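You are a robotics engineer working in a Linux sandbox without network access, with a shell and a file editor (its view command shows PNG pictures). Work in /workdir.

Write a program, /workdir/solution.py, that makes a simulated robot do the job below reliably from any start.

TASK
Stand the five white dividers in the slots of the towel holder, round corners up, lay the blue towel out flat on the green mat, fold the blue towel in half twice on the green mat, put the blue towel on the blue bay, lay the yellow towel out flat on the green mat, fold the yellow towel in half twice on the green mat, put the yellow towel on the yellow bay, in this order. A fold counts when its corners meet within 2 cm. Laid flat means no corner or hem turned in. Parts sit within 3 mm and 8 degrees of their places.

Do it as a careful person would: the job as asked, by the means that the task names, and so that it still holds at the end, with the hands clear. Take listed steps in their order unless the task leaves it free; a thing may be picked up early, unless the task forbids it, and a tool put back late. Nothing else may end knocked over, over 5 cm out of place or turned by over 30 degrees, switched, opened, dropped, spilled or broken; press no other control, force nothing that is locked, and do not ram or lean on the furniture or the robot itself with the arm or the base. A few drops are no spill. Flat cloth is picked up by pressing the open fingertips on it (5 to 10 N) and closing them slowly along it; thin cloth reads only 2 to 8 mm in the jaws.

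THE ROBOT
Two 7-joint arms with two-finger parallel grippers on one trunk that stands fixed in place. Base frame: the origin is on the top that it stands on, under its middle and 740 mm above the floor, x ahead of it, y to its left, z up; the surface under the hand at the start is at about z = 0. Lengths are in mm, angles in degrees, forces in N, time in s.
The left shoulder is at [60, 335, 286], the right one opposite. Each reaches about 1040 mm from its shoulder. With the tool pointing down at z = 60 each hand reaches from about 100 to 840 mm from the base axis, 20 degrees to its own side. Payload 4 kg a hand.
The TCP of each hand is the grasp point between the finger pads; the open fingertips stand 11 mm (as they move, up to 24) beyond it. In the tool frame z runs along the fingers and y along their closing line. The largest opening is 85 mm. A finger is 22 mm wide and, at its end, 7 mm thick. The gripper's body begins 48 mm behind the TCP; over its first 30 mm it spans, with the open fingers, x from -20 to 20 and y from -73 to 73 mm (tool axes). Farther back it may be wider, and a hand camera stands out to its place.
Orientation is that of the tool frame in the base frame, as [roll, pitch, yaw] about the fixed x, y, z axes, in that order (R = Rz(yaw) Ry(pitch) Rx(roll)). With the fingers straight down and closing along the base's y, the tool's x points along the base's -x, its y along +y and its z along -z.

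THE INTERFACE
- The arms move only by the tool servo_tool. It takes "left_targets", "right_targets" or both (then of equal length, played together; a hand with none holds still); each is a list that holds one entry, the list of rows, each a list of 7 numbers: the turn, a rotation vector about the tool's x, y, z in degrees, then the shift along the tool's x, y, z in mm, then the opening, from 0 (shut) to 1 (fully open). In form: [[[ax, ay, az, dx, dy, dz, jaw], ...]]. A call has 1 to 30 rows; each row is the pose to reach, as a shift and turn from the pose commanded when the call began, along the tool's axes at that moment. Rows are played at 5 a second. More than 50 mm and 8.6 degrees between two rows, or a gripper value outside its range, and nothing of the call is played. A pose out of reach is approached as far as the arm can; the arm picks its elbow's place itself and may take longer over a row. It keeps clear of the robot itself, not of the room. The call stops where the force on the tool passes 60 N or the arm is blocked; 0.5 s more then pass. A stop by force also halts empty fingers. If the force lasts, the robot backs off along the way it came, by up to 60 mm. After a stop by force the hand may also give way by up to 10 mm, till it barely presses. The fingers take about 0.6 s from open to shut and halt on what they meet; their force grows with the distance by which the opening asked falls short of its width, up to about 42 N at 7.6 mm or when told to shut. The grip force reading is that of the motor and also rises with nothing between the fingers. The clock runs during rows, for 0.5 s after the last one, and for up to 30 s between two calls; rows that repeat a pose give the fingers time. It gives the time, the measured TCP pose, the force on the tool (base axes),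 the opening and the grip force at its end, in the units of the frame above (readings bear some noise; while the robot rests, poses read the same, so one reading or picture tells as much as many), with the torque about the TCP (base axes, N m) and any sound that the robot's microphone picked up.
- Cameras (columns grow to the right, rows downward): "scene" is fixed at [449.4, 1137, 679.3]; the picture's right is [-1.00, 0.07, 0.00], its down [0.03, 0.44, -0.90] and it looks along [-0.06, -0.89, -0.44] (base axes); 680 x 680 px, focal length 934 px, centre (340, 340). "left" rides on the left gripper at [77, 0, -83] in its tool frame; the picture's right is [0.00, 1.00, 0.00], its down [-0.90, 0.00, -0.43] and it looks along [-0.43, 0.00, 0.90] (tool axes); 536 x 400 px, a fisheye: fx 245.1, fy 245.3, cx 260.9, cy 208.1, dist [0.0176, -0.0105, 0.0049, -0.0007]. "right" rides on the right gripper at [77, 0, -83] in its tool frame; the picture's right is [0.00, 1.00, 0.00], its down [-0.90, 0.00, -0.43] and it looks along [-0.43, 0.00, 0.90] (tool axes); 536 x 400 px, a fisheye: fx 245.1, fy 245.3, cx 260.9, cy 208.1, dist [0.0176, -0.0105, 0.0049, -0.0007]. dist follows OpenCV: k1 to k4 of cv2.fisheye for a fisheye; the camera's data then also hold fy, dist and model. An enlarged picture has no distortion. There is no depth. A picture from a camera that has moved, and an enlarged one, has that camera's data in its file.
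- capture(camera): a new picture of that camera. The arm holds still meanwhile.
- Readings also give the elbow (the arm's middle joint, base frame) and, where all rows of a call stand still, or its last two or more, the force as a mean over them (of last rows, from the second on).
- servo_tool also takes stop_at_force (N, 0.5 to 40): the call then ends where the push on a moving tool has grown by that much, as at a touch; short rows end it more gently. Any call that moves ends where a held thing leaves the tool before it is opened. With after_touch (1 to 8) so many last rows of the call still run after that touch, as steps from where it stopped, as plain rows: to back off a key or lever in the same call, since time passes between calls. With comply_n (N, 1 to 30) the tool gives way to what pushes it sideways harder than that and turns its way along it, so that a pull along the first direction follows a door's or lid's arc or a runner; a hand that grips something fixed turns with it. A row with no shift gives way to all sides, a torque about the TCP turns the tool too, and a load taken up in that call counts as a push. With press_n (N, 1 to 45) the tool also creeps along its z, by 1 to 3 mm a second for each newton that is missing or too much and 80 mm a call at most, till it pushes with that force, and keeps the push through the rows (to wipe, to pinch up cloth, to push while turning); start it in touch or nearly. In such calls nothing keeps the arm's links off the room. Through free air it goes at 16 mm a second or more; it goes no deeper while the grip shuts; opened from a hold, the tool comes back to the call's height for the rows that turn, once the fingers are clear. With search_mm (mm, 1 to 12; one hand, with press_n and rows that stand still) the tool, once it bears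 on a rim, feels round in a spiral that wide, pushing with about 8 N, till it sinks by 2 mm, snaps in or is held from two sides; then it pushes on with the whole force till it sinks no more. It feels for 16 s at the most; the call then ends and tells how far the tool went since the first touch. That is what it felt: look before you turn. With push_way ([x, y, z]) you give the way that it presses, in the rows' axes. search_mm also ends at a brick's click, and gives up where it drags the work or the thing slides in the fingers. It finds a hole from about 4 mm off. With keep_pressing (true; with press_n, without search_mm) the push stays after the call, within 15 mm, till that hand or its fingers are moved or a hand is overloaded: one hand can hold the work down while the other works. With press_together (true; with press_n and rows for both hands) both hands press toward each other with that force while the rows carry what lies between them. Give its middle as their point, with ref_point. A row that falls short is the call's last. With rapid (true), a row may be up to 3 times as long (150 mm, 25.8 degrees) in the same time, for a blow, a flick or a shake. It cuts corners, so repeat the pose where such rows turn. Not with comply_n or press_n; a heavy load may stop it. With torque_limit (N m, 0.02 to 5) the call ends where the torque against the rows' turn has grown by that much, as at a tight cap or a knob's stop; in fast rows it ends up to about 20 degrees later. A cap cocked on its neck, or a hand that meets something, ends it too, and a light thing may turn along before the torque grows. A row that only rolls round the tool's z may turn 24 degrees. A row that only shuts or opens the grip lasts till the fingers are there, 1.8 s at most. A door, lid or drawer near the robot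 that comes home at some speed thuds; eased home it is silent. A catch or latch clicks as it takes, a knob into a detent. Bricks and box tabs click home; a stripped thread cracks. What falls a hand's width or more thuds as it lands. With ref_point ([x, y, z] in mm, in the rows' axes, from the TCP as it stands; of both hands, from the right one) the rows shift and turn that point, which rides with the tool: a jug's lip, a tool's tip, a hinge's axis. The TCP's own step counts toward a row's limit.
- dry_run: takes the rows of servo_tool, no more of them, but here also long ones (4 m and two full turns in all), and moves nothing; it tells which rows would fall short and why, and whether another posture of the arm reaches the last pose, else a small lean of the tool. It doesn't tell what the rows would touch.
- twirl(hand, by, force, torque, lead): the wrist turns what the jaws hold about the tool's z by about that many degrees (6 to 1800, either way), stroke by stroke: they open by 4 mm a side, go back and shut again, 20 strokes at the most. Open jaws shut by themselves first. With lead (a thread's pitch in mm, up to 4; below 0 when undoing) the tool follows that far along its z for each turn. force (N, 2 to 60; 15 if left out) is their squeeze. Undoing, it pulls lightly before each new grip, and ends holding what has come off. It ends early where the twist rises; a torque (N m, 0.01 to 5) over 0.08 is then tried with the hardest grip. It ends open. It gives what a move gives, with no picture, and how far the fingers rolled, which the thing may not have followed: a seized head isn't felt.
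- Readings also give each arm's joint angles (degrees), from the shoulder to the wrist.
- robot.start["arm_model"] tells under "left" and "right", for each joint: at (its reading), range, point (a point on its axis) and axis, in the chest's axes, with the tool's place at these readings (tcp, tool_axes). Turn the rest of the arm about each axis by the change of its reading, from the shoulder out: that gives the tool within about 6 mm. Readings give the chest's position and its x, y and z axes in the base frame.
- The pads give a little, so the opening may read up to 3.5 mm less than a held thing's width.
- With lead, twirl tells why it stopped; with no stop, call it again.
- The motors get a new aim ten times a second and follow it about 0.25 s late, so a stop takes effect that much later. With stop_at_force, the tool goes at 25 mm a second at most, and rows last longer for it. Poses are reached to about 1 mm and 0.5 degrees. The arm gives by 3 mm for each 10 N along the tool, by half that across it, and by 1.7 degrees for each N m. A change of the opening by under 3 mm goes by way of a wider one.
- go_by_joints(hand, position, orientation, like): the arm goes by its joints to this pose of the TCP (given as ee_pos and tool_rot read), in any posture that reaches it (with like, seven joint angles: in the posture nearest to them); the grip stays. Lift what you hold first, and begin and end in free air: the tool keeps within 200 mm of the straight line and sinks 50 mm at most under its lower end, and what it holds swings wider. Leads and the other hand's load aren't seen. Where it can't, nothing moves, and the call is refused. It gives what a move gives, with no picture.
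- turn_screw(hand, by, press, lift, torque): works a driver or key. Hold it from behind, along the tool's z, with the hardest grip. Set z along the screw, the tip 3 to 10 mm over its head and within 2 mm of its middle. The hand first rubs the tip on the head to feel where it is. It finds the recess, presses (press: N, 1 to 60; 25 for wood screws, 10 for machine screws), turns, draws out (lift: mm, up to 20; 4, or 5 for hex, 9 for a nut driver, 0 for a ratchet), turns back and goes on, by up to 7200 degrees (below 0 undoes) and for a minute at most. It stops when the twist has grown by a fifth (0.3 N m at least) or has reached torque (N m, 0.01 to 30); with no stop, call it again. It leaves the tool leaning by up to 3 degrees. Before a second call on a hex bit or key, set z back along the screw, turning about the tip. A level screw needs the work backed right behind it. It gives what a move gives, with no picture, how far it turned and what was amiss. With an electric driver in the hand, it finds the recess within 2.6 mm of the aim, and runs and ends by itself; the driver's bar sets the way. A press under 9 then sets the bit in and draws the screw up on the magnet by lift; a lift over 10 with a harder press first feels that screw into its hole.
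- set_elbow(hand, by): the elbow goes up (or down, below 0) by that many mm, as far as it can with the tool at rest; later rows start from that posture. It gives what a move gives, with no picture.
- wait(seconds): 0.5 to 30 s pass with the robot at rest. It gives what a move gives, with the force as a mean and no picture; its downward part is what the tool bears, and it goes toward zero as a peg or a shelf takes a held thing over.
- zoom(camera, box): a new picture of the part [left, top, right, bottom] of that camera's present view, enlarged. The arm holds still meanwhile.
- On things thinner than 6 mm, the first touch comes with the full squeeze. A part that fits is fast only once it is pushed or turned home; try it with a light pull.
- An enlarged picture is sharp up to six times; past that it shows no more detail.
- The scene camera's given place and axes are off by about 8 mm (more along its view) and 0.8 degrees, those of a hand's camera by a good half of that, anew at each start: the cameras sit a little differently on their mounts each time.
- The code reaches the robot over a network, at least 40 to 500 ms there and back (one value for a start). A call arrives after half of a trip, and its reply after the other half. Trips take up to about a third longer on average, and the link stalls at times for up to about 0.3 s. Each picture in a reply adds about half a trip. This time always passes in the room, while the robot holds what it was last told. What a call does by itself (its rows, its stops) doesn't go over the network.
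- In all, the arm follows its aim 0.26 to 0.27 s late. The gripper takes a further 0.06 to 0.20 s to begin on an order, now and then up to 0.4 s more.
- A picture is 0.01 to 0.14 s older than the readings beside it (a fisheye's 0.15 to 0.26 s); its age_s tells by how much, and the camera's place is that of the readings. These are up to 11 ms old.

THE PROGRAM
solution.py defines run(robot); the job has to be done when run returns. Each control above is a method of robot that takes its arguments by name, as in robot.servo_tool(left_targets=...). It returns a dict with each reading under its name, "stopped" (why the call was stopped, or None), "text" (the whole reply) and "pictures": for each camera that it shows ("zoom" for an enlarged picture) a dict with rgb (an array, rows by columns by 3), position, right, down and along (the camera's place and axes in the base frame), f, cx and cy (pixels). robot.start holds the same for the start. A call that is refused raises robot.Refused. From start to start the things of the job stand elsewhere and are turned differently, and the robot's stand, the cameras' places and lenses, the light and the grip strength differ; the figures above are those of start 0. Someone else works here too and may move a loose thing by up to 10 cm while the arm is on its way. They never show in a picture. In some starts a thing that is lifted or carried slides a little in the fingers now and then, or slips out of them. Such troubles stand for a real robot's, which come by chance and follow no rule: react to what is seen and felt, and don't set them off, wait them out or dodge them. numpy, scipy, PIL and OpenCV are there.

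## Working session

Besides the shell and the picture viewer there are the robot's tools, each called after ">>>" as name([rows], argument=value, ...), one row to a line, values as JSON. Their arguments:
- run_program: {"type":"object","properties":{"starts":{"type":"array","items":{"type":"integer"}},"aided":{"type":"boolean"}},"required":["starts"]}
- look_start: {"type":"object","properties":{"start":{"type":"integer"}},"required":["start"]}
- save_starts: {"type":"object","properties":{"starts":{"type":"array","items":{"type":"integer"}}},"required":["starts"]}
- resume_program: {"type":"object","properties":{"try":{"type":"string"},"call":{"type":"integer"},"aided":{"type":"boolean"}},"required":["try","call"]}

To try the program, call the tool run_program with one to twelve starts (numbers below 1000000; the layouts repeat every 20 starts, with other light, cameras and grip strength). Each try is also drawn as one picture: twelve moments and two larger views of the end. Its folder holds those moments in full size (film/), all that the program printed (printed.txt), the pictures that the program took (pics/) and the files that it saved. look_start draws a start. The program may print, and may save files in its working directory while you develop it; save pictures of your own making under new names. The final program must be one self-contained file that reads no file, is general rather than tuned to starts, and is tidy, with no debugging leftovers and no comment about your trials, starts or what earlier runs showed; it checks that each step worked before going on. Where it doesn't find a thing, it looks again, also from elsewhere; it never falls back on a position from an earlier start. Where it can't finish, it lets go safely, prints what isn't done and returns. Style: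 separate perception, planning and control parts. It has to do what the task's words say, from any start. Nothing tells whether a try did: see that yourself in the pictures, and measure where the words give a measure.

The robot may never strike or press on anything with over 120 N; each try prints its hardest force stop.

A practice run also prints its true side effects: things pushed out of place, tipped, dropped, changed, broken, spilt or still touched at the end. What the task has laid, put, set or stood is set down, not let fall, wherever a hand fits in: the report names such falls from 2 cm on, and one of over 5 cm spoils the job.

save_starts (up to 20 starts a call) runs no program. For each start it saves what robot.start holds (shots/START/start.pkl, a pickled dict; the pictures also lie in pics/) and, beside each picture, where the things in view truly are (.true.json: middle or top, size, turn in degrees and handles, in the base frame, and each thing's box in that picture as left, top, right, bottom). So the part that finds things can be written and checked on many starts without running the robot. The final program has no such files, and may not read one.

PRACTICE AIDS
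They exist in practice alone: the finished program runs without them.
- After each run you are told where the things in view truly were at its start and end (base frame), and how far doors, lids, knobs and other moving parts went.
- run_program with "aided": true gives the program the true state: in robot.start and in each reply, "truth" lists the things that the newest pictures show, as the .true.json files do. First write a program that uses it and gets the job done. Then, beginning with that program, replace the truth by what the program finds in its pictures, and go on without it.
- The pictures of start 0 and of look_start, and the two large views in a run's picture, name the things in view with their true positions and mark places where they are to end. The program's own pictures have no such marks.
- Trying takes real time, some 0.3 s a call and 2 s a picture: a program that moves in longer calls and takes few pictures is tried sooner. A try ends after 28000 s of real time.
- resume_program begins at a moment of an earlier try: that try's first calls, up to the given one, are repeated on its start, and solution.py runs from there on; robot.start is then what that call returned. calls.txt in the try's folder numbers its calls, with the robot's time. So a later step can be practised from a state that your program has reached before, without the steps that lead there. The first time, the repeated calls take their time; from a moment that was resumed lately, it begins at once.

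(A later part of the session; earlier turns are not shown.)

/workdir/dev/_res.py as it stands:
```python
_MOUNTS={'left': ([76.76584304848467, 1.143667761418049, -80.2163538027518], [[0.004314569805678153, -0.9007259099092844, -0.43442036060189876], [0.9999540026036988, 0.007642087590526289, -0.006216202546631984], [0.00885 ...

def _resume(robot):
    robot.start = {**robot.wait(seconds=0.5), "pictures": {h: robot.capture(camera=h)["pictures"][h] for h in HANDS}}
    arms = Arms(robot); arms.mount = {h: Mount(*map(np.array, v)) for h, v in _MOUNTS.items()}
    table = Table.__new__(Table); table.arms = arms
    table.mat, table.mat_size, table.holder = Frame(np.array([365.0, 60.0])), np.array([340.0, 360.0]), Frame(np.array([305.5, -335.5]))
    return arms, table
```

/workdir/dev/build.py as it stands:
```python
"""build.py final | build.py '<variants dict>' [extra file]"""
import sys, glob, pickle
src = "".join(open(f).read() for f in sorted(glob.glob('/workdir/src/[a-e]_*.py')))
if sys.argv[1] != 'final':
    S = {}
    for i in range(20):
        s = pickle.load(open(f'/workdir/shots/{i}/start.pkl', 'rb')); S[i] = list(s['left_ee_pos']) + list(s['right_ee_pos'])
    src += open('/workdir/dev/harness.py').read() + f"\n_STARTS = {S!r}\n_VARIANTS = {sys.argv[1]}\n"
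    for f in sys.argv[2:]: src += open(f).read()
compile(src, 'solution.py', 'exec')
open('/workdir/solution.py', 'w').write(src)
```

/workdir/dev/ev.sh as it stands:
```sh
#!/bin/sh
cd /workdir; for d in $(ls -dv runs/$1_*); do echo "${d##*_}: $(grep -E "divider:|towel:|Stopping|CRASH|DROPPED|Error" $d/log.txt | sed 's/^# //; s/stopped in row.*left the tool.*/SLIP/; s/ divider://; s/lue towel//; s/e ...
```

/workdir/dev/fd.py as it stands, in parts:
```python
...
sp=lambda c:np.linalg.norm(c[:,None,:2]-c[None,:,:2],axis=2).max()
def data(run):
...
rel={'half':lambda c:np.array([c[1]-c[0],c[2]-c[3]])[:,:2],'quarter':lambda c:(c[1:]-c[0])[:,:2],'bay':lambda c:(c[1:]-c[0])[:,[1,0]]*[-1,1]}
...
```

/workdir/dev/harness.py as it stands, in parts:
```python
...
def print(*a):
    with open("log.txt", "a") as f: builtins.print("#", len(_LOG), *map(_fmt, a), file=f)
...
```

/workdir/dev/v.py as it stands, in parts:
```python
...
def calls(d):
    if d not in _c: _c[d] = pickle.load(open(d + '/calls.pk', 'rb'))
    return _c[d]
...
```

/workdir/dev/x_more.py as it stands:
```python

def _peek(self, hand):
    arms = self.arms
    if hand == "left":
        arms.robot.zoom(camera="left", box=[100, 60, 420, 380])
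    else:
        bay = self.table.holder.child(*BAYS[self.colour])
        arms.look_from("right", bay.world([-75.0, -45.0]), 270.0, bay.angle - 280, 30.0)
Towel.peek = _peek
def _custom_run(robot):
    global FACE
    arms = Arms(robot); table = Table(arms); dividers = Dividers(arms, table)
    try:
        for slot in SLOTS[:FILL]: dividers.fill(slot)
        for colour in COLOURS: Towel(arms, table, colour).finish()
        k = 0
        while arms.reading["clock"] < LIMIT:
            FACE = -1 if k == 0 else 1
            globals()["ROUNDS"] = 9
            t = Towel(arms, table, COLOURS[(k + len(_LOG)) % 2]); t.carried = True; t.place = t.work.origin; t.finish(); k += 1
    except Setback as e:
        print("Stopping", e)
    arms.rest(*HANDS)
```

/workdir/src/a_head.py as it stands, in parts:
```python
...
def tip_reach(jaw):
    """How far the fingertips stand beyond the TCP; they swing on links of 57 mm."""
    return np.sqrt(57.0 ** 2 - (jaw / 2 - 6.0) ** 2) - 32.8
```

View /workdir/pics/sheet.jpg

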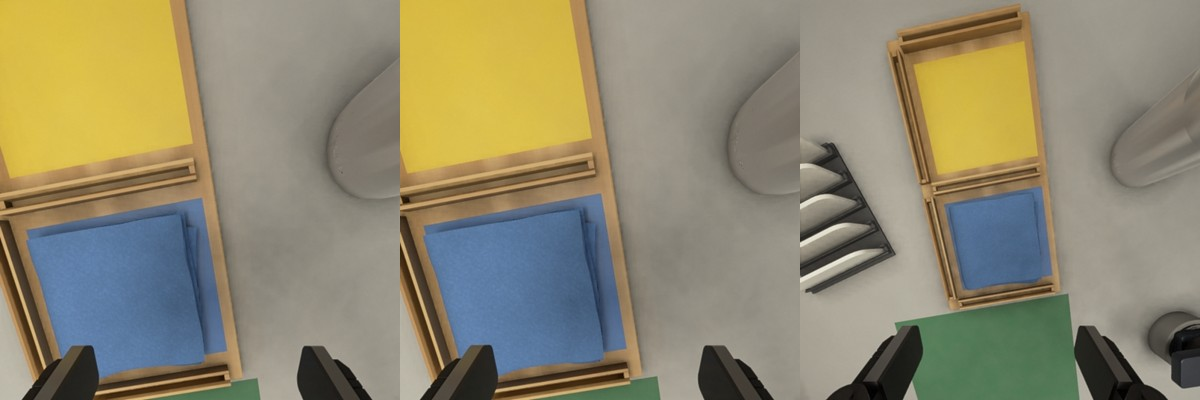

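```bash
cd /workdir && sed -i 's/\[-75.0, -45.0\]), 270.0, bay.angle - 280, 30.0/[-80.0, -45.0]), 270.0, bay.angle - 280, 23.0/' dev/x_more.py && python3 dev/build.py '{"all":{"ROUNDS":14,"LIMIT":1000}}' dev/x_more.py
```

```text
(no output)
```

>>> run_program(starts=[41,42,43,44,45,46,47,48,49,50,51,52], aided=true)

```text
start 41: the program ran to its end; ended at 1403 s after 568 calls; force stops 0; side effects: none; picture: runs/095_start41/film.png
truly, at the start (base frame, mm): white divider middle [578.0, -422.0, 44.0], turned -9.0 degrees; white divider middle [584.0, -380.0, 44.0], turned -9.0 degrees; white divider middle [591.0, -339.0, 44.0], turned -9.0 degrees; white divider middle [598.0, -297.0, 44.0], turned -9.0 degrees; white divider middle [605.0, -256.0, 44.0], turned -9.0 degrees; blue towel middle [281.0, 348.0, 23.0], its own corners [[221.0, 386.0, 3.0], [297.0, 330.0, 4.0], [364.0, 234.0, 12.0], [226.0, 411.0, 38.0]], 27% lying open; green mat top [365.0, 60.0, 0.0], turned -90.0 degrees; blue bay top [305.0, -237.0, 12.0], turned -90.0 degrees; yellow towel middle [481.0, 348.0, 23.0], its own corners [[421.0, 386.0, 3.0], [497.0, 330.0, 4.0], [566.0, 236.0, 12.0], [426.0, 409.0, 37.0]], 27% lying open; yellow bay top [305.0, -433.0, 12.0], turned -90.0 degrees; divider stand middle [591.0, -339.0, 9.0], turned -9.0 degrees; wooden towel holder middle [315.0, -335.0, 13.0], turned -90.0 degrees
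truly, at the end (base frame, mm): white divider middle [308.0, -533.0, 50.0], turned 0.0 degrees; white divider middle [407.0, -436.0, 50.0], turned 90.0 degrees; white divider middle [309.0, -337.0, 50.0], turned 0.0 degrees; white divider middle [408.0, -241.0, 50.0], turned 90.0 degrees; white divider middle [310.0, -142.0, 50.0], turned 0.0 degrees; blue towel middle [300.0, -242.0, 24.0], its own corners [[234.0, -302.0, 15.0], [244.0, -307.0, 35.0], [227.0, -302.0, 23.0], [233.0, -307.0, 21.0]], 26% lying open; green mat top [365.0, 60.0, 0.0], turned -90.0 degrees; blue bay top [305.0, -240.0, 12.0], turned -90.0 degrees; yellow towel middle [304.0, -431.0, 24.0], its own corners [[237.0, -494.0, 26.0], [234.0, -496.0, 17.0], [243.0, -490.0, 15.0], [244.0, -489.0, 39.0]], 27% lying open; yellow bay top [303.0, -435.0, 12.0], turned -90.0 degrees; divider stand middle [591.0, -339.0, 9.0], turned -9.0 degrees; wooden towel holder middle [314.0, -338.0, 13.0], turned -90.0 degrees

start 42: the program ran to its end; ended at 1285 s after 541 calls; force stops 0; side effects: none; picture: runs/095_start42/film.png
truly, at the start (base frame, mm): white divider middle [542.0, -426.0, 44.0], turned -4.0 degrees; white divider middle [545.0, -384.0, 44.0], turned -4.0 degrees; white divider middle [548.0, -342.0, 44.0], turned -4.0 degrees; white divider middle [551.0, -300.0, 44.0], turned -4.0 degrees; white divider middle [553.0, -258.0, 44.0], turned -4.0 degrees; blue towel middle [281.0, 348.0, 23.0], its own corners [[221.0, 386.0, 3.0], [297.0, 330.0, 4.0], [364.0, 234.0, 12.0], [226.0, 411.0, 38.0]], 27% lying open; green mat top [365.0, 60.0, 0.0], turned -90.0 degrees; blue bay top [305.0, -237.0, 12.0], turned -90.0 degrees; yellow towel middle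 [481.0, 348.0, 23.0], its own corners [[421.0, 386.0, 3.0], [497.0, 330.0, 4.0], [566.0, 236.0, 12.0], [426.0, 409.0, 37.0]], 27% lying open; yellow bay top [305.0, -433.0, 12.0], turned -90.0 degrees; divider stand middle [548.0, -342.0, 9.0], turned -4.0 degrees; wooden towel holder middle [315.0, -335.0, 13.0], turned -90.0 degrees
truly, at the end (base frame, mm): white divider middle [311.0, -530.0, 50.0], turned 0.0 degrees; white divider middle [408.0, -432.0, 50.0], turned 90.0 degrees; white divider middle [310.0, -335.0, 50.0], turned 0.0 degrees; white divider middle [408.0, -237.0, 50.0], turned 90.0 degrees; white divider middle [311.0, -140.0, 50.0], turned 0.0 degrees; blue towel middle [307.0, -236.0, 24.0], its own corners [[236.0, -301.0, 20.0], [238.0, -300.0, 26.0], [252.0, -301.0, 35.0], [241.0, -293.0, 15.0]], 26% lying open; green mat top [365.0, 60.0, 0.0], turned -90.0 degrees; blue bay top [305.0, -238.0, 12.0], turned -90.0 degrees; yellow towel middle [321.0, -431.0, 25.0], its own corners [[273.0, -492.0, 15.0], [264.0, -499.0, 34.0], [251.0, -500.0, 17.0], [264.0, -488.0, 21.0]], 27% lying open; yellow bay top [305.0, -433.0, 12.0], turned -90.0 degrees; divider stand middle [548.0, -342.0, 9.0], turned -4.0 degrees; wooden towel holder middle [315.0, -335.0, 13.0], turned -90.0 degrees

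start 43: the program ran to its end; ended at 1372 s after 559 calls; force stops 0; side effects: none; picture: runs/095_start43/film.png
truly, at the start (base frame, mm): white divider middle [599.0, -400.0, 44.0], turned -1.0 degrees; white divider middle [600.0, -358.0, 44.0], turned -1.0 degrees; white divider middle [600.0, -316.0, 44.0], turned -1.0 degrees; white divider middle [601.0, -274.0, 44.0], turned -1.0 degrees; white divider middle [602.0, -232.0, 44.0], turned -1.0 degrees; blue towel middle [281.0, 348.0, 23.0], its own corners [[221.0, 386.0, 3.0], [297.0, 330.0, 4.0], [364.0, 234.0, 12.0], [226.0, 411.0, 38.0]], 27% lying open; green mat top [365.0, 60.0, 0.0], turned -90.0 degrees; blue bay top [305.0, -237.0, 12.0], turned -90.0 degrees; yellow towel middle [481.0, 348.0, 23.0], its own corners [[421.0, 386.0, 3.0], [497.0, 330.0, 4.0], [566.0, 236.0, 12.0], [426.0, 409.0, 37.0]], 27% lying open; yellow bay top [305.0, -433.0, 12.0], turned -90.0 degrees; divider stand middle [600.0, -316.0, 9.0], turned -1.0 degrees; wooden towel holder middle [315.0, -335.0, 13.0], turned -90.0 degrees
truly, at the end (base frame, mm): white divider middle [311.0, -531.0, 50.0], turned 0.0 degrees; white divider middle [409.0, -433.0, 50.0], turned 90.0 degrees; white divider middle [312.0, -336.0, 50.0], turned 0.0 degrees; white divider middle [409.0, -237.0, 50.0], turned 90.0 degrees; white divider middle [312.0, -141.0, 50.0], turned 0.0 degrees; blue towel middle [308.0, -237.0, 24.0], its own corners [[247.0, -300.0, 33.0], [251.0, -294.0, 15.0], [238.0, -297.0, 15.0], [238.0, -301.0, 21.0]], 26% lying open; green mat top [365.0, 60.0, 0.0], turned -90.0 degrees; blue bay top [305.0, -238.0, 12.0], turned -90.0 degrees; yellow towel middle [314.0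, -431.0, 25.0], its own corners [[261.0, -487.0, 15.0], [248.0, -495.0, 32.0], [242.0, -496.0, 15.0], [255.0, -489.0, 20.0]], 26% lying open; yellow bay top [305.0, -433.0, 12.0], turned -90.0 degrees; wooden towel holder middle [315.0, -336.0, 13.0], turned -90.0 degrees; divider stand middle [600.0, -316.0, 9.0], turned -1.0 degrees

start 44: the program ran to its end; ended at 1314 s after 541 calls; force stops 0; side effects: none; picture: runs/095_start44/film.png
truly, at the start (base frame, mm): white divider middle [559.0, -425.0, 44.0], turned 7.0 degrees; white divider middle [554.0, -383.0, 44.0], turned 7.0 degrees; white divider middle [548.0, -342.0, 44.0], turned 7.0 degrees; white divider middle [543.0, -300.0, 44.0], turned 7.0 degrees; white divider middle [538.0, -258.0, 44.0], turned 7.0 degrees; blue towel middle [281.0, 348.0, 23.0], its own corners [[221.0, 386.0, 3.0], [297.0, 330.0, 4.0], [364.0, 234.0, 12.0], [226.0, 411.0, 38.0]], 27% lying open; green mat top [365.0, 60.0, 0.0], turned -90.0 degrees; blue bay top [305.0, -237.0, 12.0], turned -90.0 degrees; yellow towel middle [481.0, 348.0, 23.0], its own corners [[421.0, 386.0, 3.0], [497.0, 330.0, 4.0], [566.0, 236.0, 12.0], [426.0, 409.0, 37.0]], 27% lying open; yellow bay top [305.0, -433.0, 12.0], turned -90.0 degrees; wooden towel holder middle [315.0, -335.0, 13.0], turned -90.0 degrees; divider stand middle [548.0, -342.0, 9.0], turned 7.0 degrees
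truly, at the end (base frame, mm): white divider middle [312.0, -530.0, 50.0], turned 0.0 degrees; white divider middle [409.0, -433.0, 50.0], turned 90.0 degrees; white divider middle [312.0, -335.0, 50.0], turned 0.0 degrees; white divider middle [408.0, -238.0, 50.0], turned 90.0 degrees; white divider middle [311.0, -140.0, 50.0], turned 0.0 degrees; blue towel middle [304.0, -234.0, 25.0], its own corners [[243.0, -288.0, 15.0], [237.0, -292.0, 35.0], [225.0, -292.0, 16.0], [232.0, -284.0, 15.0]], 28% lying open; green mat top [365.0, 60.0, 0.0], turned -90.0 degrees; blue bay top [306.0, -238.0, 12.0], turned -90.0 degrees; yellow towel middle [308.0, -428.0, 25.0], its own corners [[247.0, -486.0, 36.0], [254.0, -484.0, 15.0], [244.0, -492.0, 16.0], [232.0, -493.0, 22.0]], 27% lying open; yellow bay top [305.0, -433.0, 12.0], turned -90.0 degrees; divider stand middle [548.0, -342.0, 9.0], turned 7.0 degrees; wooden towel holder middle [316.0, -335.0, 13.0], turned -90.0 degrees

start 45: the program ran to its end; ended at 1334 s after 533 calls; force stops 0; side effects: none; picture: runs/095_start45/film.png
truly, at the start (base frame, mm): white divider middle [565.0, -410.0, 44.0], turned -21.0 degrees; white divider middle [580.0, -370.0, 44.0], turned -21.0 degrees; white divider middle [595.0, -331.0, 44.0], turned -21.0 degrees; white divider middle [610.0, -292.0, 44.0], turned -21.0 degrees; white divider middle [624.0, -253.0, 44.0], turned -21.0 degrees; blue towel middle [281.0, 348.0, 23.0], its own corners [[221.0, 386.0, 3.0], [297.0, 330.0, 4.0], [364.0, 234.0, 12.0], [226.0, 411.0, 38.0]], 27% lying open; green mat top [365.0, 60.0, 0.0], turned -90.0 degrees; blue bay top [305.0, -237.0, 12.0], turned -90.0 degrees; yellow towel middle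 [481.0, 348.0, 23.0], its own corners [[421.0, 386.0, 3.0], [497.0, 330.0, 4.0], [566.0, 236.0, 12.0], [426.0, 409.0, 37.0]], 27% lying open; yellow bay top [305.0, -433.0, 12.0], turned -90.0 degrees; wooden towel holder middle [315.0, -335.0, 13.0], turned -90.0 degrees; divider stand middle [595.0, -331.0, 9.0], turned -21.0 degrees
truly, at the end (base frame, mm): white divider middle [310.0, -531.0, 50.0], turned 0.0 degrees; white divider middle [407.0, -434.0, 50.0], turned 90.0 degrees; white divider middle [309.0, -335.0, 50.0], turned 0.0 degrees; white divider middle [407.0, -238.0, 50.0], turned 90.0 degrees; white divider middle [310.0, -140.0, 50.0], turned 0.0 degrees; blue towel middle [304.0, -237.0, 24.0], its own corners [[246.0, -313.0, 16.0], [239.0, -308.0, 25.0], [242.0, -284.0, 28.0], [241.0, -299.0, 35.0]], 26% lying open; green mat top [365.0, 60.0, 0.0], turned -90.0 degrees; blue bay top [304.0, -238.0, 12.0], turned -90.0 degrees; yellow towel middle [301.0, -430.0, 23.0], its own corners [[249.0, -495.0, 36.0], [227.0, -494.0, 30.0], [227.0, -489.0, 21.0], [239.0, -488.0, 16.0]], 28% lying open; yellow bay top [304.0, -433.0, 12.0], turned -90.0 degrees; divider stand middle [595.0, -331.0, 9.0], turned -21.0 degrees; wooden towel holder middle [314.0, -335.0, 13.0], turned -90.0 degrees

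start 46: the program ran to its end; ended at 1081 s after 418 calls; force stops 0; side effects: none; picture: runs/095_start46/film.png
truly, at the start (base frame, mm): white divider middle [557.0, -441.0, 44.0], turned -6.0 degrees; white divider middle [561.0, -399.0, 44.0], turned -6.0 degrees; white divider middle [566.0, -358.0, 44.0], turned -6.0 degrees; white divider middle [570.0, -316.0, 44.0], turned -6.0 degrees; white divider middle [575.0, -274.0, 44.0], turned -6.0 degrees; blue towel middle [281.0, 348.0, 23.0], its own corners [[221.0, 386.0, 3.0], [297.0, 330.0, 4.0], [364.0, 234.0, 12.0], [226.0, 411.0, 38.0]], 27% lying open; green mat top [365.0, 60.0, 0.0], turned -90.0 degrees; blue bay top [305.0, -237.0, 12.0], turned -90.0 degrees; yellow towel middle [481.0, 348.0, 23.0], its own corners [[421.0, 386.0, 3.0], [497.0, 330.0, 4.0], [566.0, 236.0, 12.0], [426.0, 409.0, 37.0]], 27% lying open; yellow bay top [305.0, -433.0, 12.0], turned -90.0 degrees; divider stand middle [566.0, -358.0, 9.0], turned -6.0 degrees; wooden towel holder middle [315.0, -335.0, 13.0], turned -90.0 degrees
truly, at the end (base frame, mm): white divider middle [311.0, -530.0, 50.0], turned 0.0 degrees; white divider middle [408.0, -433.0, 50.0], turned 90.0 degrees; white divider middle [310.0, -335.0, 50.0], turned 0.0 degrees; white divider middle [408.0, -238.0, 50.0], turned 90.0 degrees; white divider middle [311.0, -140.0, 50.0], turned 0.0 degrees; blue towel middle [309.0, -240.0, 24.0], its own corners [[251.0, -307.0, 15.0], [245.0, -299.0, 36.0], [242.0, -299.0, 24.0], [238.0, -306.0, 18.0]], 26% lying open; green mat top [365.0, 60.0, 0.0], turned -90.0 degrees; blue bay top [305.0, -238.0, 12.0], turned -90.0 degrees; yellow towel middle [309.0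, -428.0, 24.0], its own corners [[253.0, -478.0, 15.0], [239.0, -493.0, 21.0], [242.0, -494.0, 29.0], [248.0, -491.0, 36.0]], 28% lying open; yellow bay top [305.0, -433.0, 12.0], turned -90.0 degrees; divider stand middle [566.0, -358.0, 9.0], turned -6.0 degrees; wooden towel holder middle [315.0, -335.0, 13.0], turned -90.0 degrees

start 47: the program ran to its end; ended at 1209 s after 438 calls; force stops 0; side effects: none; picture: runs/095_start47/film.png
truly, at the start (base frame, mm): white divider middle [558.0, -388.0, 44.0], turned -11.0 degrees; white divider middle [566.0, -346.0, 44.0], turned -11.0 degrees; white divider middle [574.0, -305.0, 44.0], turned -11.0 degrees; white divider middle [582.0, -264.0, 44.0], turned -11.0 degrees; white divider middle [590.0, -223.0, 44.0], turned -11.0 degrees; blue towel middle [281.0, 348.0, 23.0], its own corners [[221.0, 386.0, 3.0], [297.0, 330.0, 4.0], [364.0, 234.0, 12.0], [226.0, 411.0, 38.0]], 27% lying open; green mat top [365.0, 60.0, 0.0], turned -90.0 degrees; blue bay top [305.0, -237.0, 12.0], turned -90.0 degrees; yellow towel middle [481.0, 348.0, 23.0], its own corners [[421.0, 386.0, 3.0], [497.0, 330.0, 4.0], [566.0, 236.0, 12.0], [426.0, 409.0, 37.0]], 27% lying open; yellow bay top [305.0, -433.0, 12.0], turned -90.0 degrees; divider stand middle [574.0, -305.0, 9.0], turned -11.0 degrees; wooden towel holder middle [315.0, -335.0, 13.0], turned -90.0 degrees
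truly, at the end (base frame, mm): white divider middle [312.0, -530.0, 50.0], turned 0.0 degrees; white divider middle [408.0, -433.0, 50.0], turned 90.0 degrees; white divider middle [312.0, -335.0, 50.0], turned 0.0 degrees; white divider middle [408.0, -238.0, 50.0], turned 90.0 degrees; white divider middle [312.0, -140.0, 50.0], turned 0.0 degrees; blue towel middle [304.0, -238.0, 24.0], its own corners [[245.0, -295.0, 15.0], [232.0, -299.0, 20.0], [228.0, -298.0, 25.0], [241.0, -296.0, 35.0]], 27% lying open; green mat top [365.0, 60.0, 0.0], turned -90.0 degrees; blue bay top [305.0, -238.0, 12.0], turned -90.0 degrees; yellow towel middle [310.0, -434.0, 24.0], its own corners [[254.0, -496.0, 15.0], [241.0, -500.0, 22.0], [244.0, -493.0, 29.0], [251.0, -497.0, 37.0]], 27% lying open; yellow bay top [305.0, -433.0, 12.0], turned -90.0 degrees; divider stand middle [574.0, -305.0, 9.0], turned -11.0 degrees; wooden towel holder middle [315.0, -335.0, 13.0], turned -90.0 degrees

start 48: the program ran to its end; ended at 1233 s after 487 calls; force stops 0; side effects: none; picture: runs/095_start48/film.png
truly, at the start (base frame, mm): white divider middle [612.0, -402.0, 44.0], turned 11.0 degrees; white divider middle [604.0, -361.0, 44.0], turned 11.0 degrees; white divider middle [596.0, -320.0, 44.0], turned 11.0 degrees; white divider middle [588.0, -279.0, 44.0], turned 11.0 degrees; white divider middle [580.0, -238.0, 44.0], turned 11.0 degrees; blue towel middle [281.0, 348.0, 23.0], its own corners [[221.0, 386.0, 3.0], [297.0, 330.0, 4.0], [364.0, 234.0, 12.0], [226.0, 411.0, 38.0]], 27% lying open; green mat top [365.0, 60.0, 0.0], turned -90.0 degrees; blue bay top [305.0, -237.0, 12.0], turned -90.0 degrees; yellow towel middle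 [481.0, 348.0, 23.0], its own corners [[421.0, 386.0, 3.0], [497.0, 330.0, 4.0], [566.0, 236.0, 12.0], [426.0, 409.0, 37.0]], 27% lying open; yellow bay top [305.0, -433.0, 12.0], turned -90.0 degrees; divider stand middle [596.0, -320.0, 9.0], turned 11.0 degrees; wooden towel holder middle [315.0, -335.0, 13.0], turned -90.0 degrees
truly, at the end (base frame, mm): white divider middle [310.0, -531.0, 50.0], turned 0.0 degrees; white divider middle [408.0, -433.0, 50.0], turned 90.0 degrees; white divider middle [311.0, -336.0, 50.0], turned 0.0 degrees; white divider middle [408.0, -239.0, 50.0], turned 90.0 degrees; white divider middle [311.0, -140.0, 50.0], turned 0.0 degrees; blue towel middle [297.0, -237.0, 24.0], its own corners [[230.0, -301.0, 23.0], [228.0, -311.0, 17.0], [242.0, -300.0, 15.0], [238.0, -290.0, 37.0]], 27% lying open; green mat top [365.0, 60.0, 0.0], turned -90.0 degrees; blue bay top [305.0, -238.0, 12.0], turned -90.0 degrees; yellow towel middle [305.0, -431.0, 24.0], its own corners [[243.0, -478.0, 15.0], [231.0, -491.0, 21.0], [232.0, -490.0, 27.0], [243.0, -491.0, 36.0]], 27% lying open; yellow bay top [305.0, -433.0, 12.0], turned -90.0 degrees; wooden towel holder middle [315.0, -336.0, 13.0], turned -90.0 degrees; divider stand middle [596.0, -320.0, 9.0], turned 11.0 degrees

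start 49: the program ran to its end; ended at 1080 s after 426 calls; force stops 0; side effects: none; picture: runs/095_start49/film.png
truly, at the start (base frame, mm): white divider middle [580.0, -417.0, 44.0], turned 13.0 degrees; white divider middle [571.0, -376.0, 44.0], turned 13.0 degrees; white divider middle [562.0, -335.0, 44.0], turned 13.0 degrees; white divider middle [553.0, -294.0, 44.0], turned 13.0 degrees; white divider middle [544.0, -253.0, 44.0], turned 13.0 degrees; blue towel middle [281.0, 348.0, 23.0], its own corners [[221.0, 386.0, 3.0], [297.0, 330.0, 4.0], [364.0, 234.0, 12.0], [226.0, 411.0, 38.0]], 27% lying open; green mat top [365.0, 60.0, 0.0], turned -90.0 degrees; blue bay top [305.0, -237.0, 12.0], turned -90.0 degrees; yellow towel middle [481.0, 348.0, 23.0], its own corners [[421.0, 386.0, 3.0], [497.0, 330.0, 4.0], [566.0, 236.0, 12.0], [426.0, 409.0, 37.0]], 27% lying open; yellow bay top [305.0, -433.0, 12.0], turned -90.0 degrees; divider stand middle [562.0, -335.0, 9.0], turned 13.0 degrees; wooden towel holder middle [315.0, -335.0, 13.0], turned -90.0 degrees
truly, at the end (base frame, mm): white divider middle [312.0, -530.0, 50.0], turned 0.0 degrees; white divider middle [408.0, -431.0, 50.0], turned 90.0 degrees; white divider middle [311.0, -335.0, 50.0], turned 0.0 degrees; white divider middle [408.0, -237.0, 50.0], turned 90.0 degrees; white divider middle [312.0, -139.0, 50.0], turned 0.0 degrees; blue towel middle [305.0, -235.0, 24.0], its own corners [[241.0, -295.0, 15.0], [246.0, -295.0, 35.0], [228.0, -291.0, 19.0], [237.0, -297.0, 20.0]], 27% lying open; green mat top [365.0, 60.0, 0.0], turned -90.0 degrees; blue bay top [305.0, -237.0, 12.0], turned -90.0 degrees; yellow towel middle [308.0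, -430.0, 24.0], its own corners [[253.0, -495.0, 15.0], [242.0, -500.0, 16.0], [245.0, -497.0, 28.0], [254.0, -496.0, 38.0]], 27% lying open; yellow bay top [305.0, -432.0, 12.0], turned -90.0 degrees; divider stand middle [562.0, -335.0, 9.0], turned 13.0 degrees; wooden towel holder middle [315.0, -335.0, 13.0], turned -90.0 degrees

start 50: the program ran to its end; ended at 1038 s after 431 calls; force stops 0; side effects: none; picture: runs/095_start50/film.png
truly, at the start (base frame, mm): white divider middle [570.0, -441.0, 44.0], turned 3.0 degrees; white divider middle [567.0, -399.0, 44.0], turned 3.0 degrees; white divider middle [565.0, -357.0, 44.0], turned 3.0 degrees; white divider middle [562.0, -315.0, 44.0], turned 3.0 degrees; white divider middle [560.0, -273.0, 44.0], turned 3.0 degrees; blue towel middle [281.0, 348.0, 23.0], its own corners [[221.0, 386.0, 3.0], [297.0, 330.0, 4.0], [364.0, 234.0, 12.0], [226.0, 411.0, 38.0]], 27% lying open; green mat top [365.0, 60.0, 0.0], turned -90.0 degrees; blue bay top [305.0, -237.0, 12.0], turned -90.0 degrees; yellow towel middle [481.0, 348.0, 23.0], its own corners [[421.0, 386.0, 3.0], [497.0, 330.0, 4.0], [566.0, 236.0, 12.0], [426.0, 409.0, 37.0]], 27% lying open; yellow bay top [305.0, -433.0, 12.0], turned -90.0 degrees; divider stand middle [565.0, -357.0, 9.0], turned 3.0 degrees; wooden towel holder middle [315.0, -335.0, 13.0], turned -90.0 degrees
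truly, at the end (base frame, mm): white divider middle [310.0, -530.0, 50.0], turned 0.0 degrees; white divider middle [408.0, -433.0, 50.0], turned 90.0 degrees; white divider middle [312.0, -335.0, 50.0], turned 0.0 degrees; white divider middle [408.0, -238.0, 50.0], turned 90.0 degrees; white divider middle [311.0, -140.0, 50.0], turned 0.0 degrees; blue towel middle [305.0, -233.0, 23.0], its own corners [[247.0, -295.0, 15.0], [235.0, -296.0, 21.0], [240.0, -296.0, 30.0], [246.0, -293.0, 36.0]], 27% lying open; green mat top [365.0, 60.0, 0.0], turned -90.0 degrees; blue bay top [305.0, -237.0, 12.0], turned -90.0 degrees; yellow towel middle [306.0, -430.0, 24.0], its own corners [[245.0, -483.0, 15.0], [235.0, -490.0, 23.0], [241.0, -492.0, 30.0], [248.0, -494.0, 36.0]], 27% lying open; yellow bay top [305.0, -432.0, 12.0], turned -90.0 degrees; divider stand middle [565.0, -357.0, 9.0], turned 3.0 degrees; wooden towel holder middle [315.0, -335.0, 13.0], turned -90.0 degrees

start 51: the program ran to its end; ended at 1310 s after 509 calls; force stops 0; side effects: none; picture: runs/095_start51/film.png
truly, at the start (base frame, mm): white divider middle [594.0, -413.0, 44.0], turned 6.0 degrees; white divider middle [589.0, -371.0, 44.0], turned 6.0 degrees; white divider middle [585.0, -329.0, 44.0], turned 6.0 degrees; white divider middle [580.0, -288.0, 44.0], turned 6.0 degrees; white divider middle [576.0, -246.0, 44.0], turned 6.0 degrees; blue towel middle [281.0, 348.0, 23.0], its own corners [[221.0, 386.0, 3.0], [297.0, 330.0, 4.0], [364.0, 234.0, 12.0], [226.0, 411.0, 38.0]], 27% lying open; green mat top [365.0, 60.0, 0.0], turned -90.0 degrees; blue bay top [305.0, -237.0, 12.0], turned -90.0 degrees; yellow towel middle [481.0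, 348.0, 23.0], its own corners [[421.0, 386.0, 3.0], [497.0, 330.0, 4.0], [566.0, 236.0, 12.0], [426.0, 409.0, 37.0]], 27% lying open; yellow bay top [305.0, -433.0, 12.0], turned -90.0 degrees; divider stand middle [585.0, -329.0, 9.0], turned 6.0 degrees; wooden towel holder middle [315.0, -335.0, 13.0], turned -90.0 degrees
truly, at the end (base frame, mm): white divider middle [312.0, -530.0, 50.0], turned 0.0 degrees; white divider middle [408.0, -432.0, 50.0], turned 90.0 degrees; white divider middle [312.0, -335.0, 50.0], turned 0.0 degrees; white divider middle [408.0, -237.0, 50.0], turned 90.0 degrees; white divider middle [311.0, -140.0, 50.0], turned 0.0 degrees; blue towel middle [307.0, -235.0, 24.0], its own corners [[258.0, -295.0, 15.0], [234.0, -297.0, 18.0], [243.0, -303.0, 26.0], [247.0, -293.0, 33.0]], 27% lying open; green mat top [365.0, 60.0, 0.0], turned -90.0 degrees; blue bay top [305.0, -238.0, 12.0], turned -90.0 degrees; yellow towel middle [308.0, -432.0, 24.0], its own corners [[232.0, -491.0, 24.0], [247.0, -493.0, 35.0], [252.0, -492.0, 15.0], [236.0, -493.0, 19.0]], 28% lying open; yellow bay top [305.0, -433.0, 12.0], turned -90.0 degrees; divider stand middle [585.0, -329.0, 9.0], turned 6.0 degrees; wooden towel holder middle [315.0, -335.0, 13.0], turned -90.0 degrees

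start 52: the program ran to its end; ended at 1060 s after 453 calls; force stops 0; side effects: none; picture: runs/095_start52/film.png
truly, at the start (base frame, mm): white divider middle [632.0, -395.0, 44.0], turned 26.0 degrees; white divider middle [613.0, -358.0, 44.0], turned 26.0 degrees; white divider middle [594.0, -320.0, 44.0], turned 26.0 degrees; white divider middle [576.0, -283.0, 44.0], turned 26.0 degrees; white divider middle [557.0, -245.0, 44.0], turned 26.0 degrees; blue towel middle [281.0, 348.0, 23.0], its own corners [[221.0, 386.0, 3.0], [297.0, 330.0, 4.0], [364.0, 234.0, 12.0], [226.0, 411.0, 38.0]], 27% lying open; green mat top [365.0, 60.0, 0.0], turned -90.0 degrees; blue bay top [305.0, -237.0, 12.0], turned -90.0 degrees; yellow towel middle [481.0, 348.0, 23.0], its own corners [[421.0, 386.0, 3.0], [497.0, 330.0, 4.0], [566.0, 236.0, 12.0], [426.0, 409.0, 37.0]], 27% lying open; yellow bay top [305.0, -433.0, 12.0], turned -90.0 degrees; wooden towel holder middle [315.0, -335.0, 13.0], turned -90.0 degrees; divider stand middle [594.0, -320.0, 9.0], turned 26.0 degrees
truly, at the end (base frame, mm): white divider middle [312.0, -530.0, 50.0], turned 0.0 degrees; white divider middle [409.0, -433.0, 50.0], turned 90.0 degrees; white divider middle [311.0, -336.0, 50.0], turned 0.0 degrees; white divider middle [409.0, -238.0, 50.0], turned 90.0 degrees; white divider middle [312.0, -140.0, 50.0], turned 0.0 degrees; blue towel middle [310.0, -238.0, 25.0], its own corners [[242.0, -292.0, 16.0], [232.0, -291.0, 22.0], [236.0, -290.0, 28.0], [244.0, -290.0, 37.0]], 27% lying open; green mat top [365.0, 60.0, 0.0], turned -90.0 degrees; blue bay top [305.0, -238.0, 12.0], turned -90.0 degrees; yellow towel middle [302.0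, -426.0, 25.0], its own corners [[236.0, -497.0, 15.0], [233.0, -496.0, 25.0], [246.0, -473.0, 27.0], [243.0, -493.0, 34.0]], 27% lying open; yellow bay top [305.0, -433.0, 12.0], turned -90.0 degrees; divider stand middle [591.0, -315.0, 9.0], turned 26.0 degrees; wooden towel holder middle [315.0, -335.0, 13.0], turned -90.0 degrees
```

```bash
cd /workdir; sh dev/ev.sh 095; python3 dev/fd.py 095
```

```text
start41: 3x 396 y: it hangs doubled;
start42: 
start43: 
start44: 
start45: 
start46: 
start47: 
start48: 92 SLIP;
start49: 
start50: 
start51: 3x 89 SLIP;371 y: SLIP;406 y: it hangs doubled;
start52: 140 SLIP;
== {'LIMIT': 1000}
41b flllt p0 | 7,3 -1,-7 | q17 w17.6 | 5,-1 0,-7 5,10 (18)
41y flsffffsfl p0 | 8,-2 8,-9 | q14 w17.1 | 6,-9 4,-6 -1,1 (12)
42b fllt p0 | -1,-4 6,-14 | q10 w15.5 | 4,-13 5,-8 4,-2 (14)
42y flt p0 | 0,3 3,-3 | q18 w12.9 | -4,-9 8,-22 7,-9 (23)
42b Bfl p1 | 8,-1 1,-7 | q16 w14.6 | 8,-5 7,-3 8,11 (16)
43b fl p0 | 3,-5 9,-13 | q14 w10.8 | 9,-10 10,-16 3,-15 (19)
43y flfl p0 | 3,0 3,-2 | q16 w10.9 | 2,-6 9,-19 8,-13 (21)
43b Bfllt p1 | 9,-3 5,-11 | q13 w12.2 | 3,-13 7,-13 6,-4 (15)
44b fl p0 | 5,-2 9,-11 | q14 w13.0 | -4,-11 4,-18 4,-6 (18)
44y ffl p0 | -3,-1 -9,-15 | q19 w14.7 | -1,-12 -20,-9 -12,-10 (22)
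44y Bffl p1 | 12,-2 11,-2 | q20 w12.7 | 8,-10 9,-22 2,-7 (24)
45b flt p0 | -8,-1 -13,-25 | q25 w13.8 | -5,-7 -29,-4 -14,-5 (29)
45y fll p0 | 6,-5 7,-11 | q18 w12.6 | 4,-14 -1,-11 -6,-2 (16)
45y Bfll p1 | 4,-8 6,-6 | q17 w13.9 | 1,-12 6,-12 7,10 (23)
46b fl p0 | -3,-3 3,-13 | q11 w14.7 | -1,-13 -8,-9 -8,-6 (13)
46y fllt p0 | 4,-5 10,-9 | q10 w14.1 | 15,-14 16,-11 13,-5 (21)
47b fllt p0 | 1,-5 4,-11 | q13 w12.4 | 4,-13 3,-17 1,-4 (17)
47y fltll p0 | 1,-4 0,-14 | q17 w15.6 | 4,-13 -3,-10 1,-3 (14)
48b flsflt p0 | 12,-8 12,-10 | q22 w14.6 | 11,-14 1,-12 -10,-4 (23)
48y flt p0 | 8,-4 1,-10 | q9 w11.6 | 13,-12 12,-11 13,0 (18)
49b fl p0 | 7,0 7,-10 | q15 w16.9 | 2,-3 -4,-12 0,6 (18)
49y fltlt p0 | 7,-7 1,-10 | q15 w16.7 | 5,-11 2,-8 1,1 (13)
50b fllt p0 | 1,-4 9,-12 | q10 w16.4 | 1,-12 1,-7 -2,-1 (12)
50y fllt p0 | -2,-5 4,-11 | q12 w14.9 | 7,-10 9,-4 11,3 (14)
51b flt p0 | 0,-5 12,-10 | q14 w12.2 | 2,-24 8,-15 -2,-11 (24)
51y flt p0 | 131,108 6,-30
51y sffl p0 | 5,-5 5,-14 | q15 w14.2 | 1,-16 -1,-20 1,-5 (20)
52b fllt p0 | 3,-4 4,-10 | q17 w14.8 | -1,-10 -2,-6 -2,2 (12)
52y fltl p0 | -3,-1 -15,-21 | q19 w12.0 | -1,-3 -24,10 -4,7 (26)
   0 half 25 mean 8,1 3,-12 sd 26,22 7,6
   0 quarter 24 mean 4,-4 -1,-9 1,3 sd 5,3 8,5 5,3
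   0 bay 24 mean 3,-11 0,-10 0,-3 sd 5,5 11,7 7,6
   1 half 4 mean 8,-4 6,-6 sd 3,3 4,3
   1 quarter 4 mean 9,-4 8,-10 6,6 sd 2,3 2,6 2,4
   1 bay 4 mean 5,-10 7,-12 6,2 sd 3,3 1,7 2,8
   spreads [12, 12, 12, 13, 13, 14, 14, 14, 15, 16, 16, 17, 18, 18, 18, 18, 19, 20, 21, 21, 22, 23, 23, 23, 24, 24, 26, 29]
```

```bash
cd /workdir && cat > dev/o_d.py <<'E'
import sys; sys.path.insert(0,'/workdir/dev')
import fd
from off import *
I=lambda a:' '.join(','.join(str(int(round(x))) for x in r) for r in np.atleast_2d(a))
for T in [T for T in fd.data(sys.argv[1]) if 'bay' in T]:
    log=calls(T['dir'])[0]; col={'b':'blue','y':'yellow'}[T['id'][-1]]
    def cs(n): return [np.array(t['own_corners']) for t in log[n-1][3].get('truth') or [] if t['name']==col+' towel']
    pk=[n for n in range(T['n']['half'],T['n']['bay']+1) if log[n-1][0]=='zoom' and 'peek' in log[n-1][1]]
    s1=np.abs(cs(pk[0])[0]-cs(T['n']['quarter'])[0]).max() if pk and cs(pk[0]) else -1
    s2=np.abs(cs(pk[1])[0]-cs(T['n']['bay'])[0]).max() if pk else -1
    m=[n for n in range(T['n']['half'],T['n']['bay']+1) if log[n-1][0]=='zoom' and '_turn_round' in log[n-1][1]][-1]
    order=[int(np.abs(cs(T['n']['quarter'])[0]-c).sum(1).argmin()) for c in T['quarter']]; tu=cs(m)[0][order]
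    print(T['id'],T['par'],'hz',I(T['half'][:,2]),'|',I(fd.rel['quarter'](T['quarter'])),'z',I(T['quarter'][:,2]),'| d',I(fd.rel['bay'](T['bay'])-fd.rel['bay'](tu)),'w',I(T['w_put_away']),f"s{s1:.0f},{s2:.0f}",int(fd.sp(T['quarter'])),int(fd.sp(tu)),int(fd.sp(T['bay'])))
E
python3 dev/o_d.py 095
```

```text
41b 0 hz 7,11,22,9 | 8,3 2,-5 9,11 z 3,8,11,22 | d -2,-4 0,-2 -2,0 w 18,15 s1,2 17 16 17
41y 0 hz 3,9,19,3 | 9,-3 6,-5 0,8 z 3,5,12,26 | d -2,-4 -2,0 0,-6 w 17,16 s0,0 14 15 12
42b 0 hz 3,20,8,8 | 1,-6 -1,-9 0,1 z 3,15,21,25 | d 3,-6 6,2 4,-1 w 16,15 s2,1 10 10 13
42y 0 hz 6,11,21,11 | 0,3 5,-13 9,5 z 3,8,6,19 | d -2,-11 5,-7 1,-10 w 13,9 s17,0 18 17 23
42b 1 hz 9,16,19,3 | 9,-2 6,-4 8,12 z 6,12,17,23 | d -1,-1 1,3 0,3 w 15,14 s1,0 16 14 16
43b 0 hz 4,9,23,9 | 4,-5 -1,-11 2,3 z 3,8,8,22 | d 5,-5 9,-3 2,-17 w 11,15 s3,2 14 15 18
43y 0 hz 5,10,22,12 | 4,1 0,-15 4,1 z 3,8,9,20 | d -2,-7 10,-2 5,-9 w 11,14 s12,13 16 18 21
43b 1 hz 3,7,22,8 | 9,-2 12,-5 8,5 z 3,6,10,21 | d -5,-11 -5,-7 -1,-9 w 12,14 s0,0 13 13 14
44b 0 hz 5,17,21,12 | 8,-4 10,-10 10,4 z 3,7,10,22 | d -10,-6 -6,-7 -6,-9 w 13,15 s2,1 14 14 18
44y 0 hz 9,19,12,16 | -4,-2 -19,-1 -7,1 z 9,17,15,21 | d 2,-9 0,-6 -4,-8 w 15,13 s1,0 19 20 21
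44y 1 hz 3,8,13,8 | 12,-2 9,-18 2,1 z 3,7,18,21 | d -3,-9 2,-4 1,-8 w 13,10 s7,2 20 19 23
45b 0 hz 11,20,9,4 | -7,-2 -25,2 -10,1 z 11,19,15,24 | d 3,-5 -1,-6 -2,-2 w 14,11 s0,0 25 28 29
45y 0 hz 4,20,17,8 | 8,-6 0,-10 -6,6 z 3,12,16,21 | d -3,-8 -2,-2 -2,-8 w 13,13 s0,0 18 16 15
45y 1 hz 6,15,12,3 | 5,-9 7,-11 6,6 z 5,13,21,25 | d -3,-3 0,0 0,6 w 14,13 s1,0 17 16 22
46b 0 hz 5,22,22,11 | 0,-6 -8,-8 -6,2 z 4,10,15,23 | d 0,-6 1,1 -2,-6 w 15,15 s1,4 11 13 13
46y 0 hz 5,21,5,9 | 5,-7 3,-9 0,1 z 4,16,23,25 | d 11,-6 13,-2 13,-5 w 14,12 s1,0 10 9 20
47b 0 hz 3,15,9,8 | 3,-5 3,-13 3,0 z 3,13,20,24 | d 1,-8 1,-4 -1,-3 w 12,16 s2,0 13 13 17
47y 0 hz 3,22,9,6 | 1,-5 -6,-13 1,2 z 3,20,20,25 | d 3,-8 3,2 0,-4 w 16,12 s1,1 16 14 13
48b 0 hz 3,16,19,7 | 14,-9 2,-14 -6,1 z 3,11,13,21 | d -2,-4 -1,2 -4,-5 w 15,14 s0,0 22 21 23
48y 0 hz 3,14,10,7 | 8,-4 5,-8 6,1 z 3,13,18,24 | d 5,-8 8,-2 7,-1 w 12,15 s1,0 9 10 17
49b 0 hz 3,8,23,11 | 7,-1 2,-8 5,7 z 3,8,8,23 | d -4,-1 -6,-2 -4,0 w 17,16 s1,4 15 16 18
49y 0 hz 3,10,13,3 | 7,-7 3,-9 7,5 z 3,5,18,26 | d -1,-3 -1,1 -6,-3 w 17,16 s1,1 14 13 12
50b 0 hz 3,20,9,11 | 2,-6 -1,-8 -3,2 z 3,15,21,24 | d 0,-6 3,1 2,-3 w 16,16 s1,0 10 10 12
50y 0 hz 3,21,9,8 | 1,-7 0,-11 1,1 z 3,14,21,24 | d 7,-3 10,7 11,3 w 15,14 s1,0 12 11 13
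51b 0 hz 7,22,4,8 | 3,-9 3,-14 -1,-2 z 4,13,19,23 | d -1,-14 7,0 0,-7 w 12,17 s2,1 14 15 24
51y 0 hz 7,19,18,3 | 6,-6 0,-13 2,2 z 3,13,14,22 | d -5,-9 -1,-6 -1,-6 w 14,16 s11,0 15 15 20
52b 0 hz 6,17,10,9 | 3,-5 0,-10 7,6 z 4,15,21,23 | d -5,-4 -2,5 -9,-2 w 15,10 s1,1 17 16 12
52y 0 hz 6,15,10,3 | -3,-2 -17,8 0,5 z 6,15,15,25 | d 3,0 -5,4 -1,6 w 12,11 s1,0 18 19 26
```

```bash
cd /workdir && python3 - <<'E'
import sys; sys.path.insert(0,'/workdir/dev')
import fd
from off import *
print(sorted(round(T['w_put_away'][0]) for T in fd.data('068') if 'bay' in T))
for T in fd.data('095'):
    if 'bay' not in T: continue
    log=calls(T['dir'])[0]
    for n in range(T['n']['quarter'],T['n']['bay']):
        name,w,kw,r=log[n-1]
        if 'press_n' in kw and '_pinch' in w:
            o=[]
            for h in('right','left'):
                ax=Rotation.from_euler('xyz',r[h+'_tool_rot'],degrees=True).as_matrix(); j=r[h+'_opening']
                z=sorted(min((r[h+'_ee_pos']+ax@[x,s*(j/2+t),tip_reach(j)])[2] for x in(-11,11) for t in(0,7)) for s in(1,-1))
                o.append(f"w{j:.0f} z{z[0]:.1f},{z[1]:.1f}")
            print(T['id'],n,*o,end=' | ')
E
cat dev/util.py; cat dev/mk_res.py
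```

```text
[13, 13, 13, 13, 14, 14, 14, 14, 14, 14, 15, 15, 15, 15, 16, 16, 16, 16, 16, 17, 17, 18, 18, 18]
41b 307 w18 z7.0,12.2 w15 z6.1,10.7 | 41y 547 w17 z6.1,11.1 w16 z6.1,10.9 | 42b 287 w16 z5.6,10.2 w15 z6.6,11.3 | 42y 404 w13 z5.5,9.6 w9 z5.8,9.2 | 42b 521 w15 z8.4,12.8 w14 z6.2,10.6 | 43b 259 w11 z7.6,11.5 w15 z5.9,10.4 | 43y 396 w11 z7.6,11.3 w14 z4.6,9.0 | 43b 539 w12 z6.8,10.7 w14 z6.7,11.2 | 44b 257 w13 z7.8,12.0 w15 z4.3,8.9 | 44y 382 w15 z5.9,10.5 w13 z4.7,8.8 | 44y 520 w13 z5.9,10.2 w10 z6.7,10.2 | 45b 273 w14 z8.2,12.5 w11 z6.7,10.5 | 45y 385 w13 z6.8,11.0 w13 z6.9,11.0 | 45y 512 w14 z6.8,11.3 w13 z7.7,11.9 | 46b 270 w15 z5.5,10.0 w15 z5.0,9.4 | 46y 397 w14 z6.5,11.0 w12 z6.1,9.9 | 47b 277 w12 z8.1,12.2 w16 z4.7,9.7 | 47y 417 w16 z7.1,11.8 w12 z6.8,10.8 | 48b 352 w15 z7.5,11.8 w14 z5.8,10.3 | 48y 467 w12 z8.3,12.2 w15 z7.2,11.8 | 49b 259 w17 z6.1,11.1 w16 z5.3,10.3 | 49y 405 w17 z5.8,10.8 w16 z6.2,11.2 | 50b 283 w16 z6.1,10.9 w16 z5.9,10.8 | 50y 410 w15 z6.8,11.3 w14 z6.8,11.2 | 51b 287 w12 z7.8,11.8 w17 z4.1,9.1 | 51y 488 w14 z6.5,10.9 w16 z5.9,10.5 | 52b 304 w15 z7.6,12.3 w10 z6.8,10.3 | 52y 432 w12 z9.9,13.8 w11 z7.0,10.7 | def _corners(colour):
    for c in _LOG[::-1]:
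        for t in c[3].get("truth") or []:
            if t["name"] == colour + " towel": return np.array(t["own_corners"]), np.array(t["centre"]), t["lies_open"]
def _i(a): return str(np.round(a).astype(int).tolist()).replace(" ", "")
def _spread(c): return int(max(length(a - b) for a in c[:, :2] for b in c[:, :2])), int(max(length(a - b) for a in c for b in c))
def _peek(arms, hand, point, spread):
    arms.reading = arms.robot.wait(seconds=0.5)
    q, lens, mount = arms.pose(hand), arms.lens[hand], arms.mount[hand]
    d = unit(np.asarray(point) - q[XYZ] - tool_axes(q) @ mount.place) @ (tool_axes(q) @ mount.axes)
    off = np.arctan2(length(d[:2]), d[2])
    middle = [lens["cx"], lens["cy"]] + lens["f"] * off * unit(d[:2])
    size = np.array([536, 400]); half = min(lens["f"] * np.radians(spread), 200)
    middle = np.clip(middle, half, size - half)
    arms.robot.zoom(camera=hand, box=[int(round(e)) for e in (*(middle - half), *(middle + half))])
def _side(arms, hand, point, yaw, spread=22, z=75, back=70):
    arms.travel({hand: pose(np.array(point[:2]) - back * way(yaw), z, yaw, OPEN, 38 * way(yaw))}, height=130.0)
    _peek(arms, hand, point, spread)
def _rel(colour, turned=False):
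    c, m, _ = _corners(colour); d = c - c[1]
    if turned: d = np.c_[-d[:, 1], d[:, 0], d[:, 2]] if STACK_WAY == 90 else d * [-1, -1, 1]
    return _i(d[[0, 3, 2]]), _spread(c), "z1", int(c[1, 2])
def _set(var): globals().update({k: Pinch(*v) if k.endswith("PINCH") else v for k, v in var.items()})
def _far(arms, y, spread=32, x=505):
    arms.travel({"left": pose([x + 55, y], 28, 180, OPEN, 20 * way(180))}, height=100.0)
    _peek(arms, "left", [x, y, 10], spread)
"""mk_res.py RUN START -> dev/_res.py : scaffold for resumed experiments"""
import sys; sys.path.insert(0,'/workdir/dev')
from off import *
r=Run(sys.argv[1],sys.argv[2])
m={h:(v.place.tolist(),v.axes.tolist()) for h,v in r.arms.mount.items()}
open('/workdir/dev/_res.py','w').write(f"_MOUNTS={m!r}\n"+'''
def _resume(robot):
    robot.start = {**robot.wait(seconds=0.5), "pictures": {h: robot.capture(camera=h)["pictures"][h] for h in HANDS}}
    arms = Arms(robot); arms.mount = {h: Mount(*map(np.array, v)) for h, v in _MOUNTS.items()}
    table = Table.__new__(Table); table.arms = arms
    table.mat, table.mat_size, table.holder = Frame(np.array([365.0, 60.0])), np.array([340.0, 360.0]), Frame(np.array([305.5, -335.5]))
    return arms, table
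''')
```

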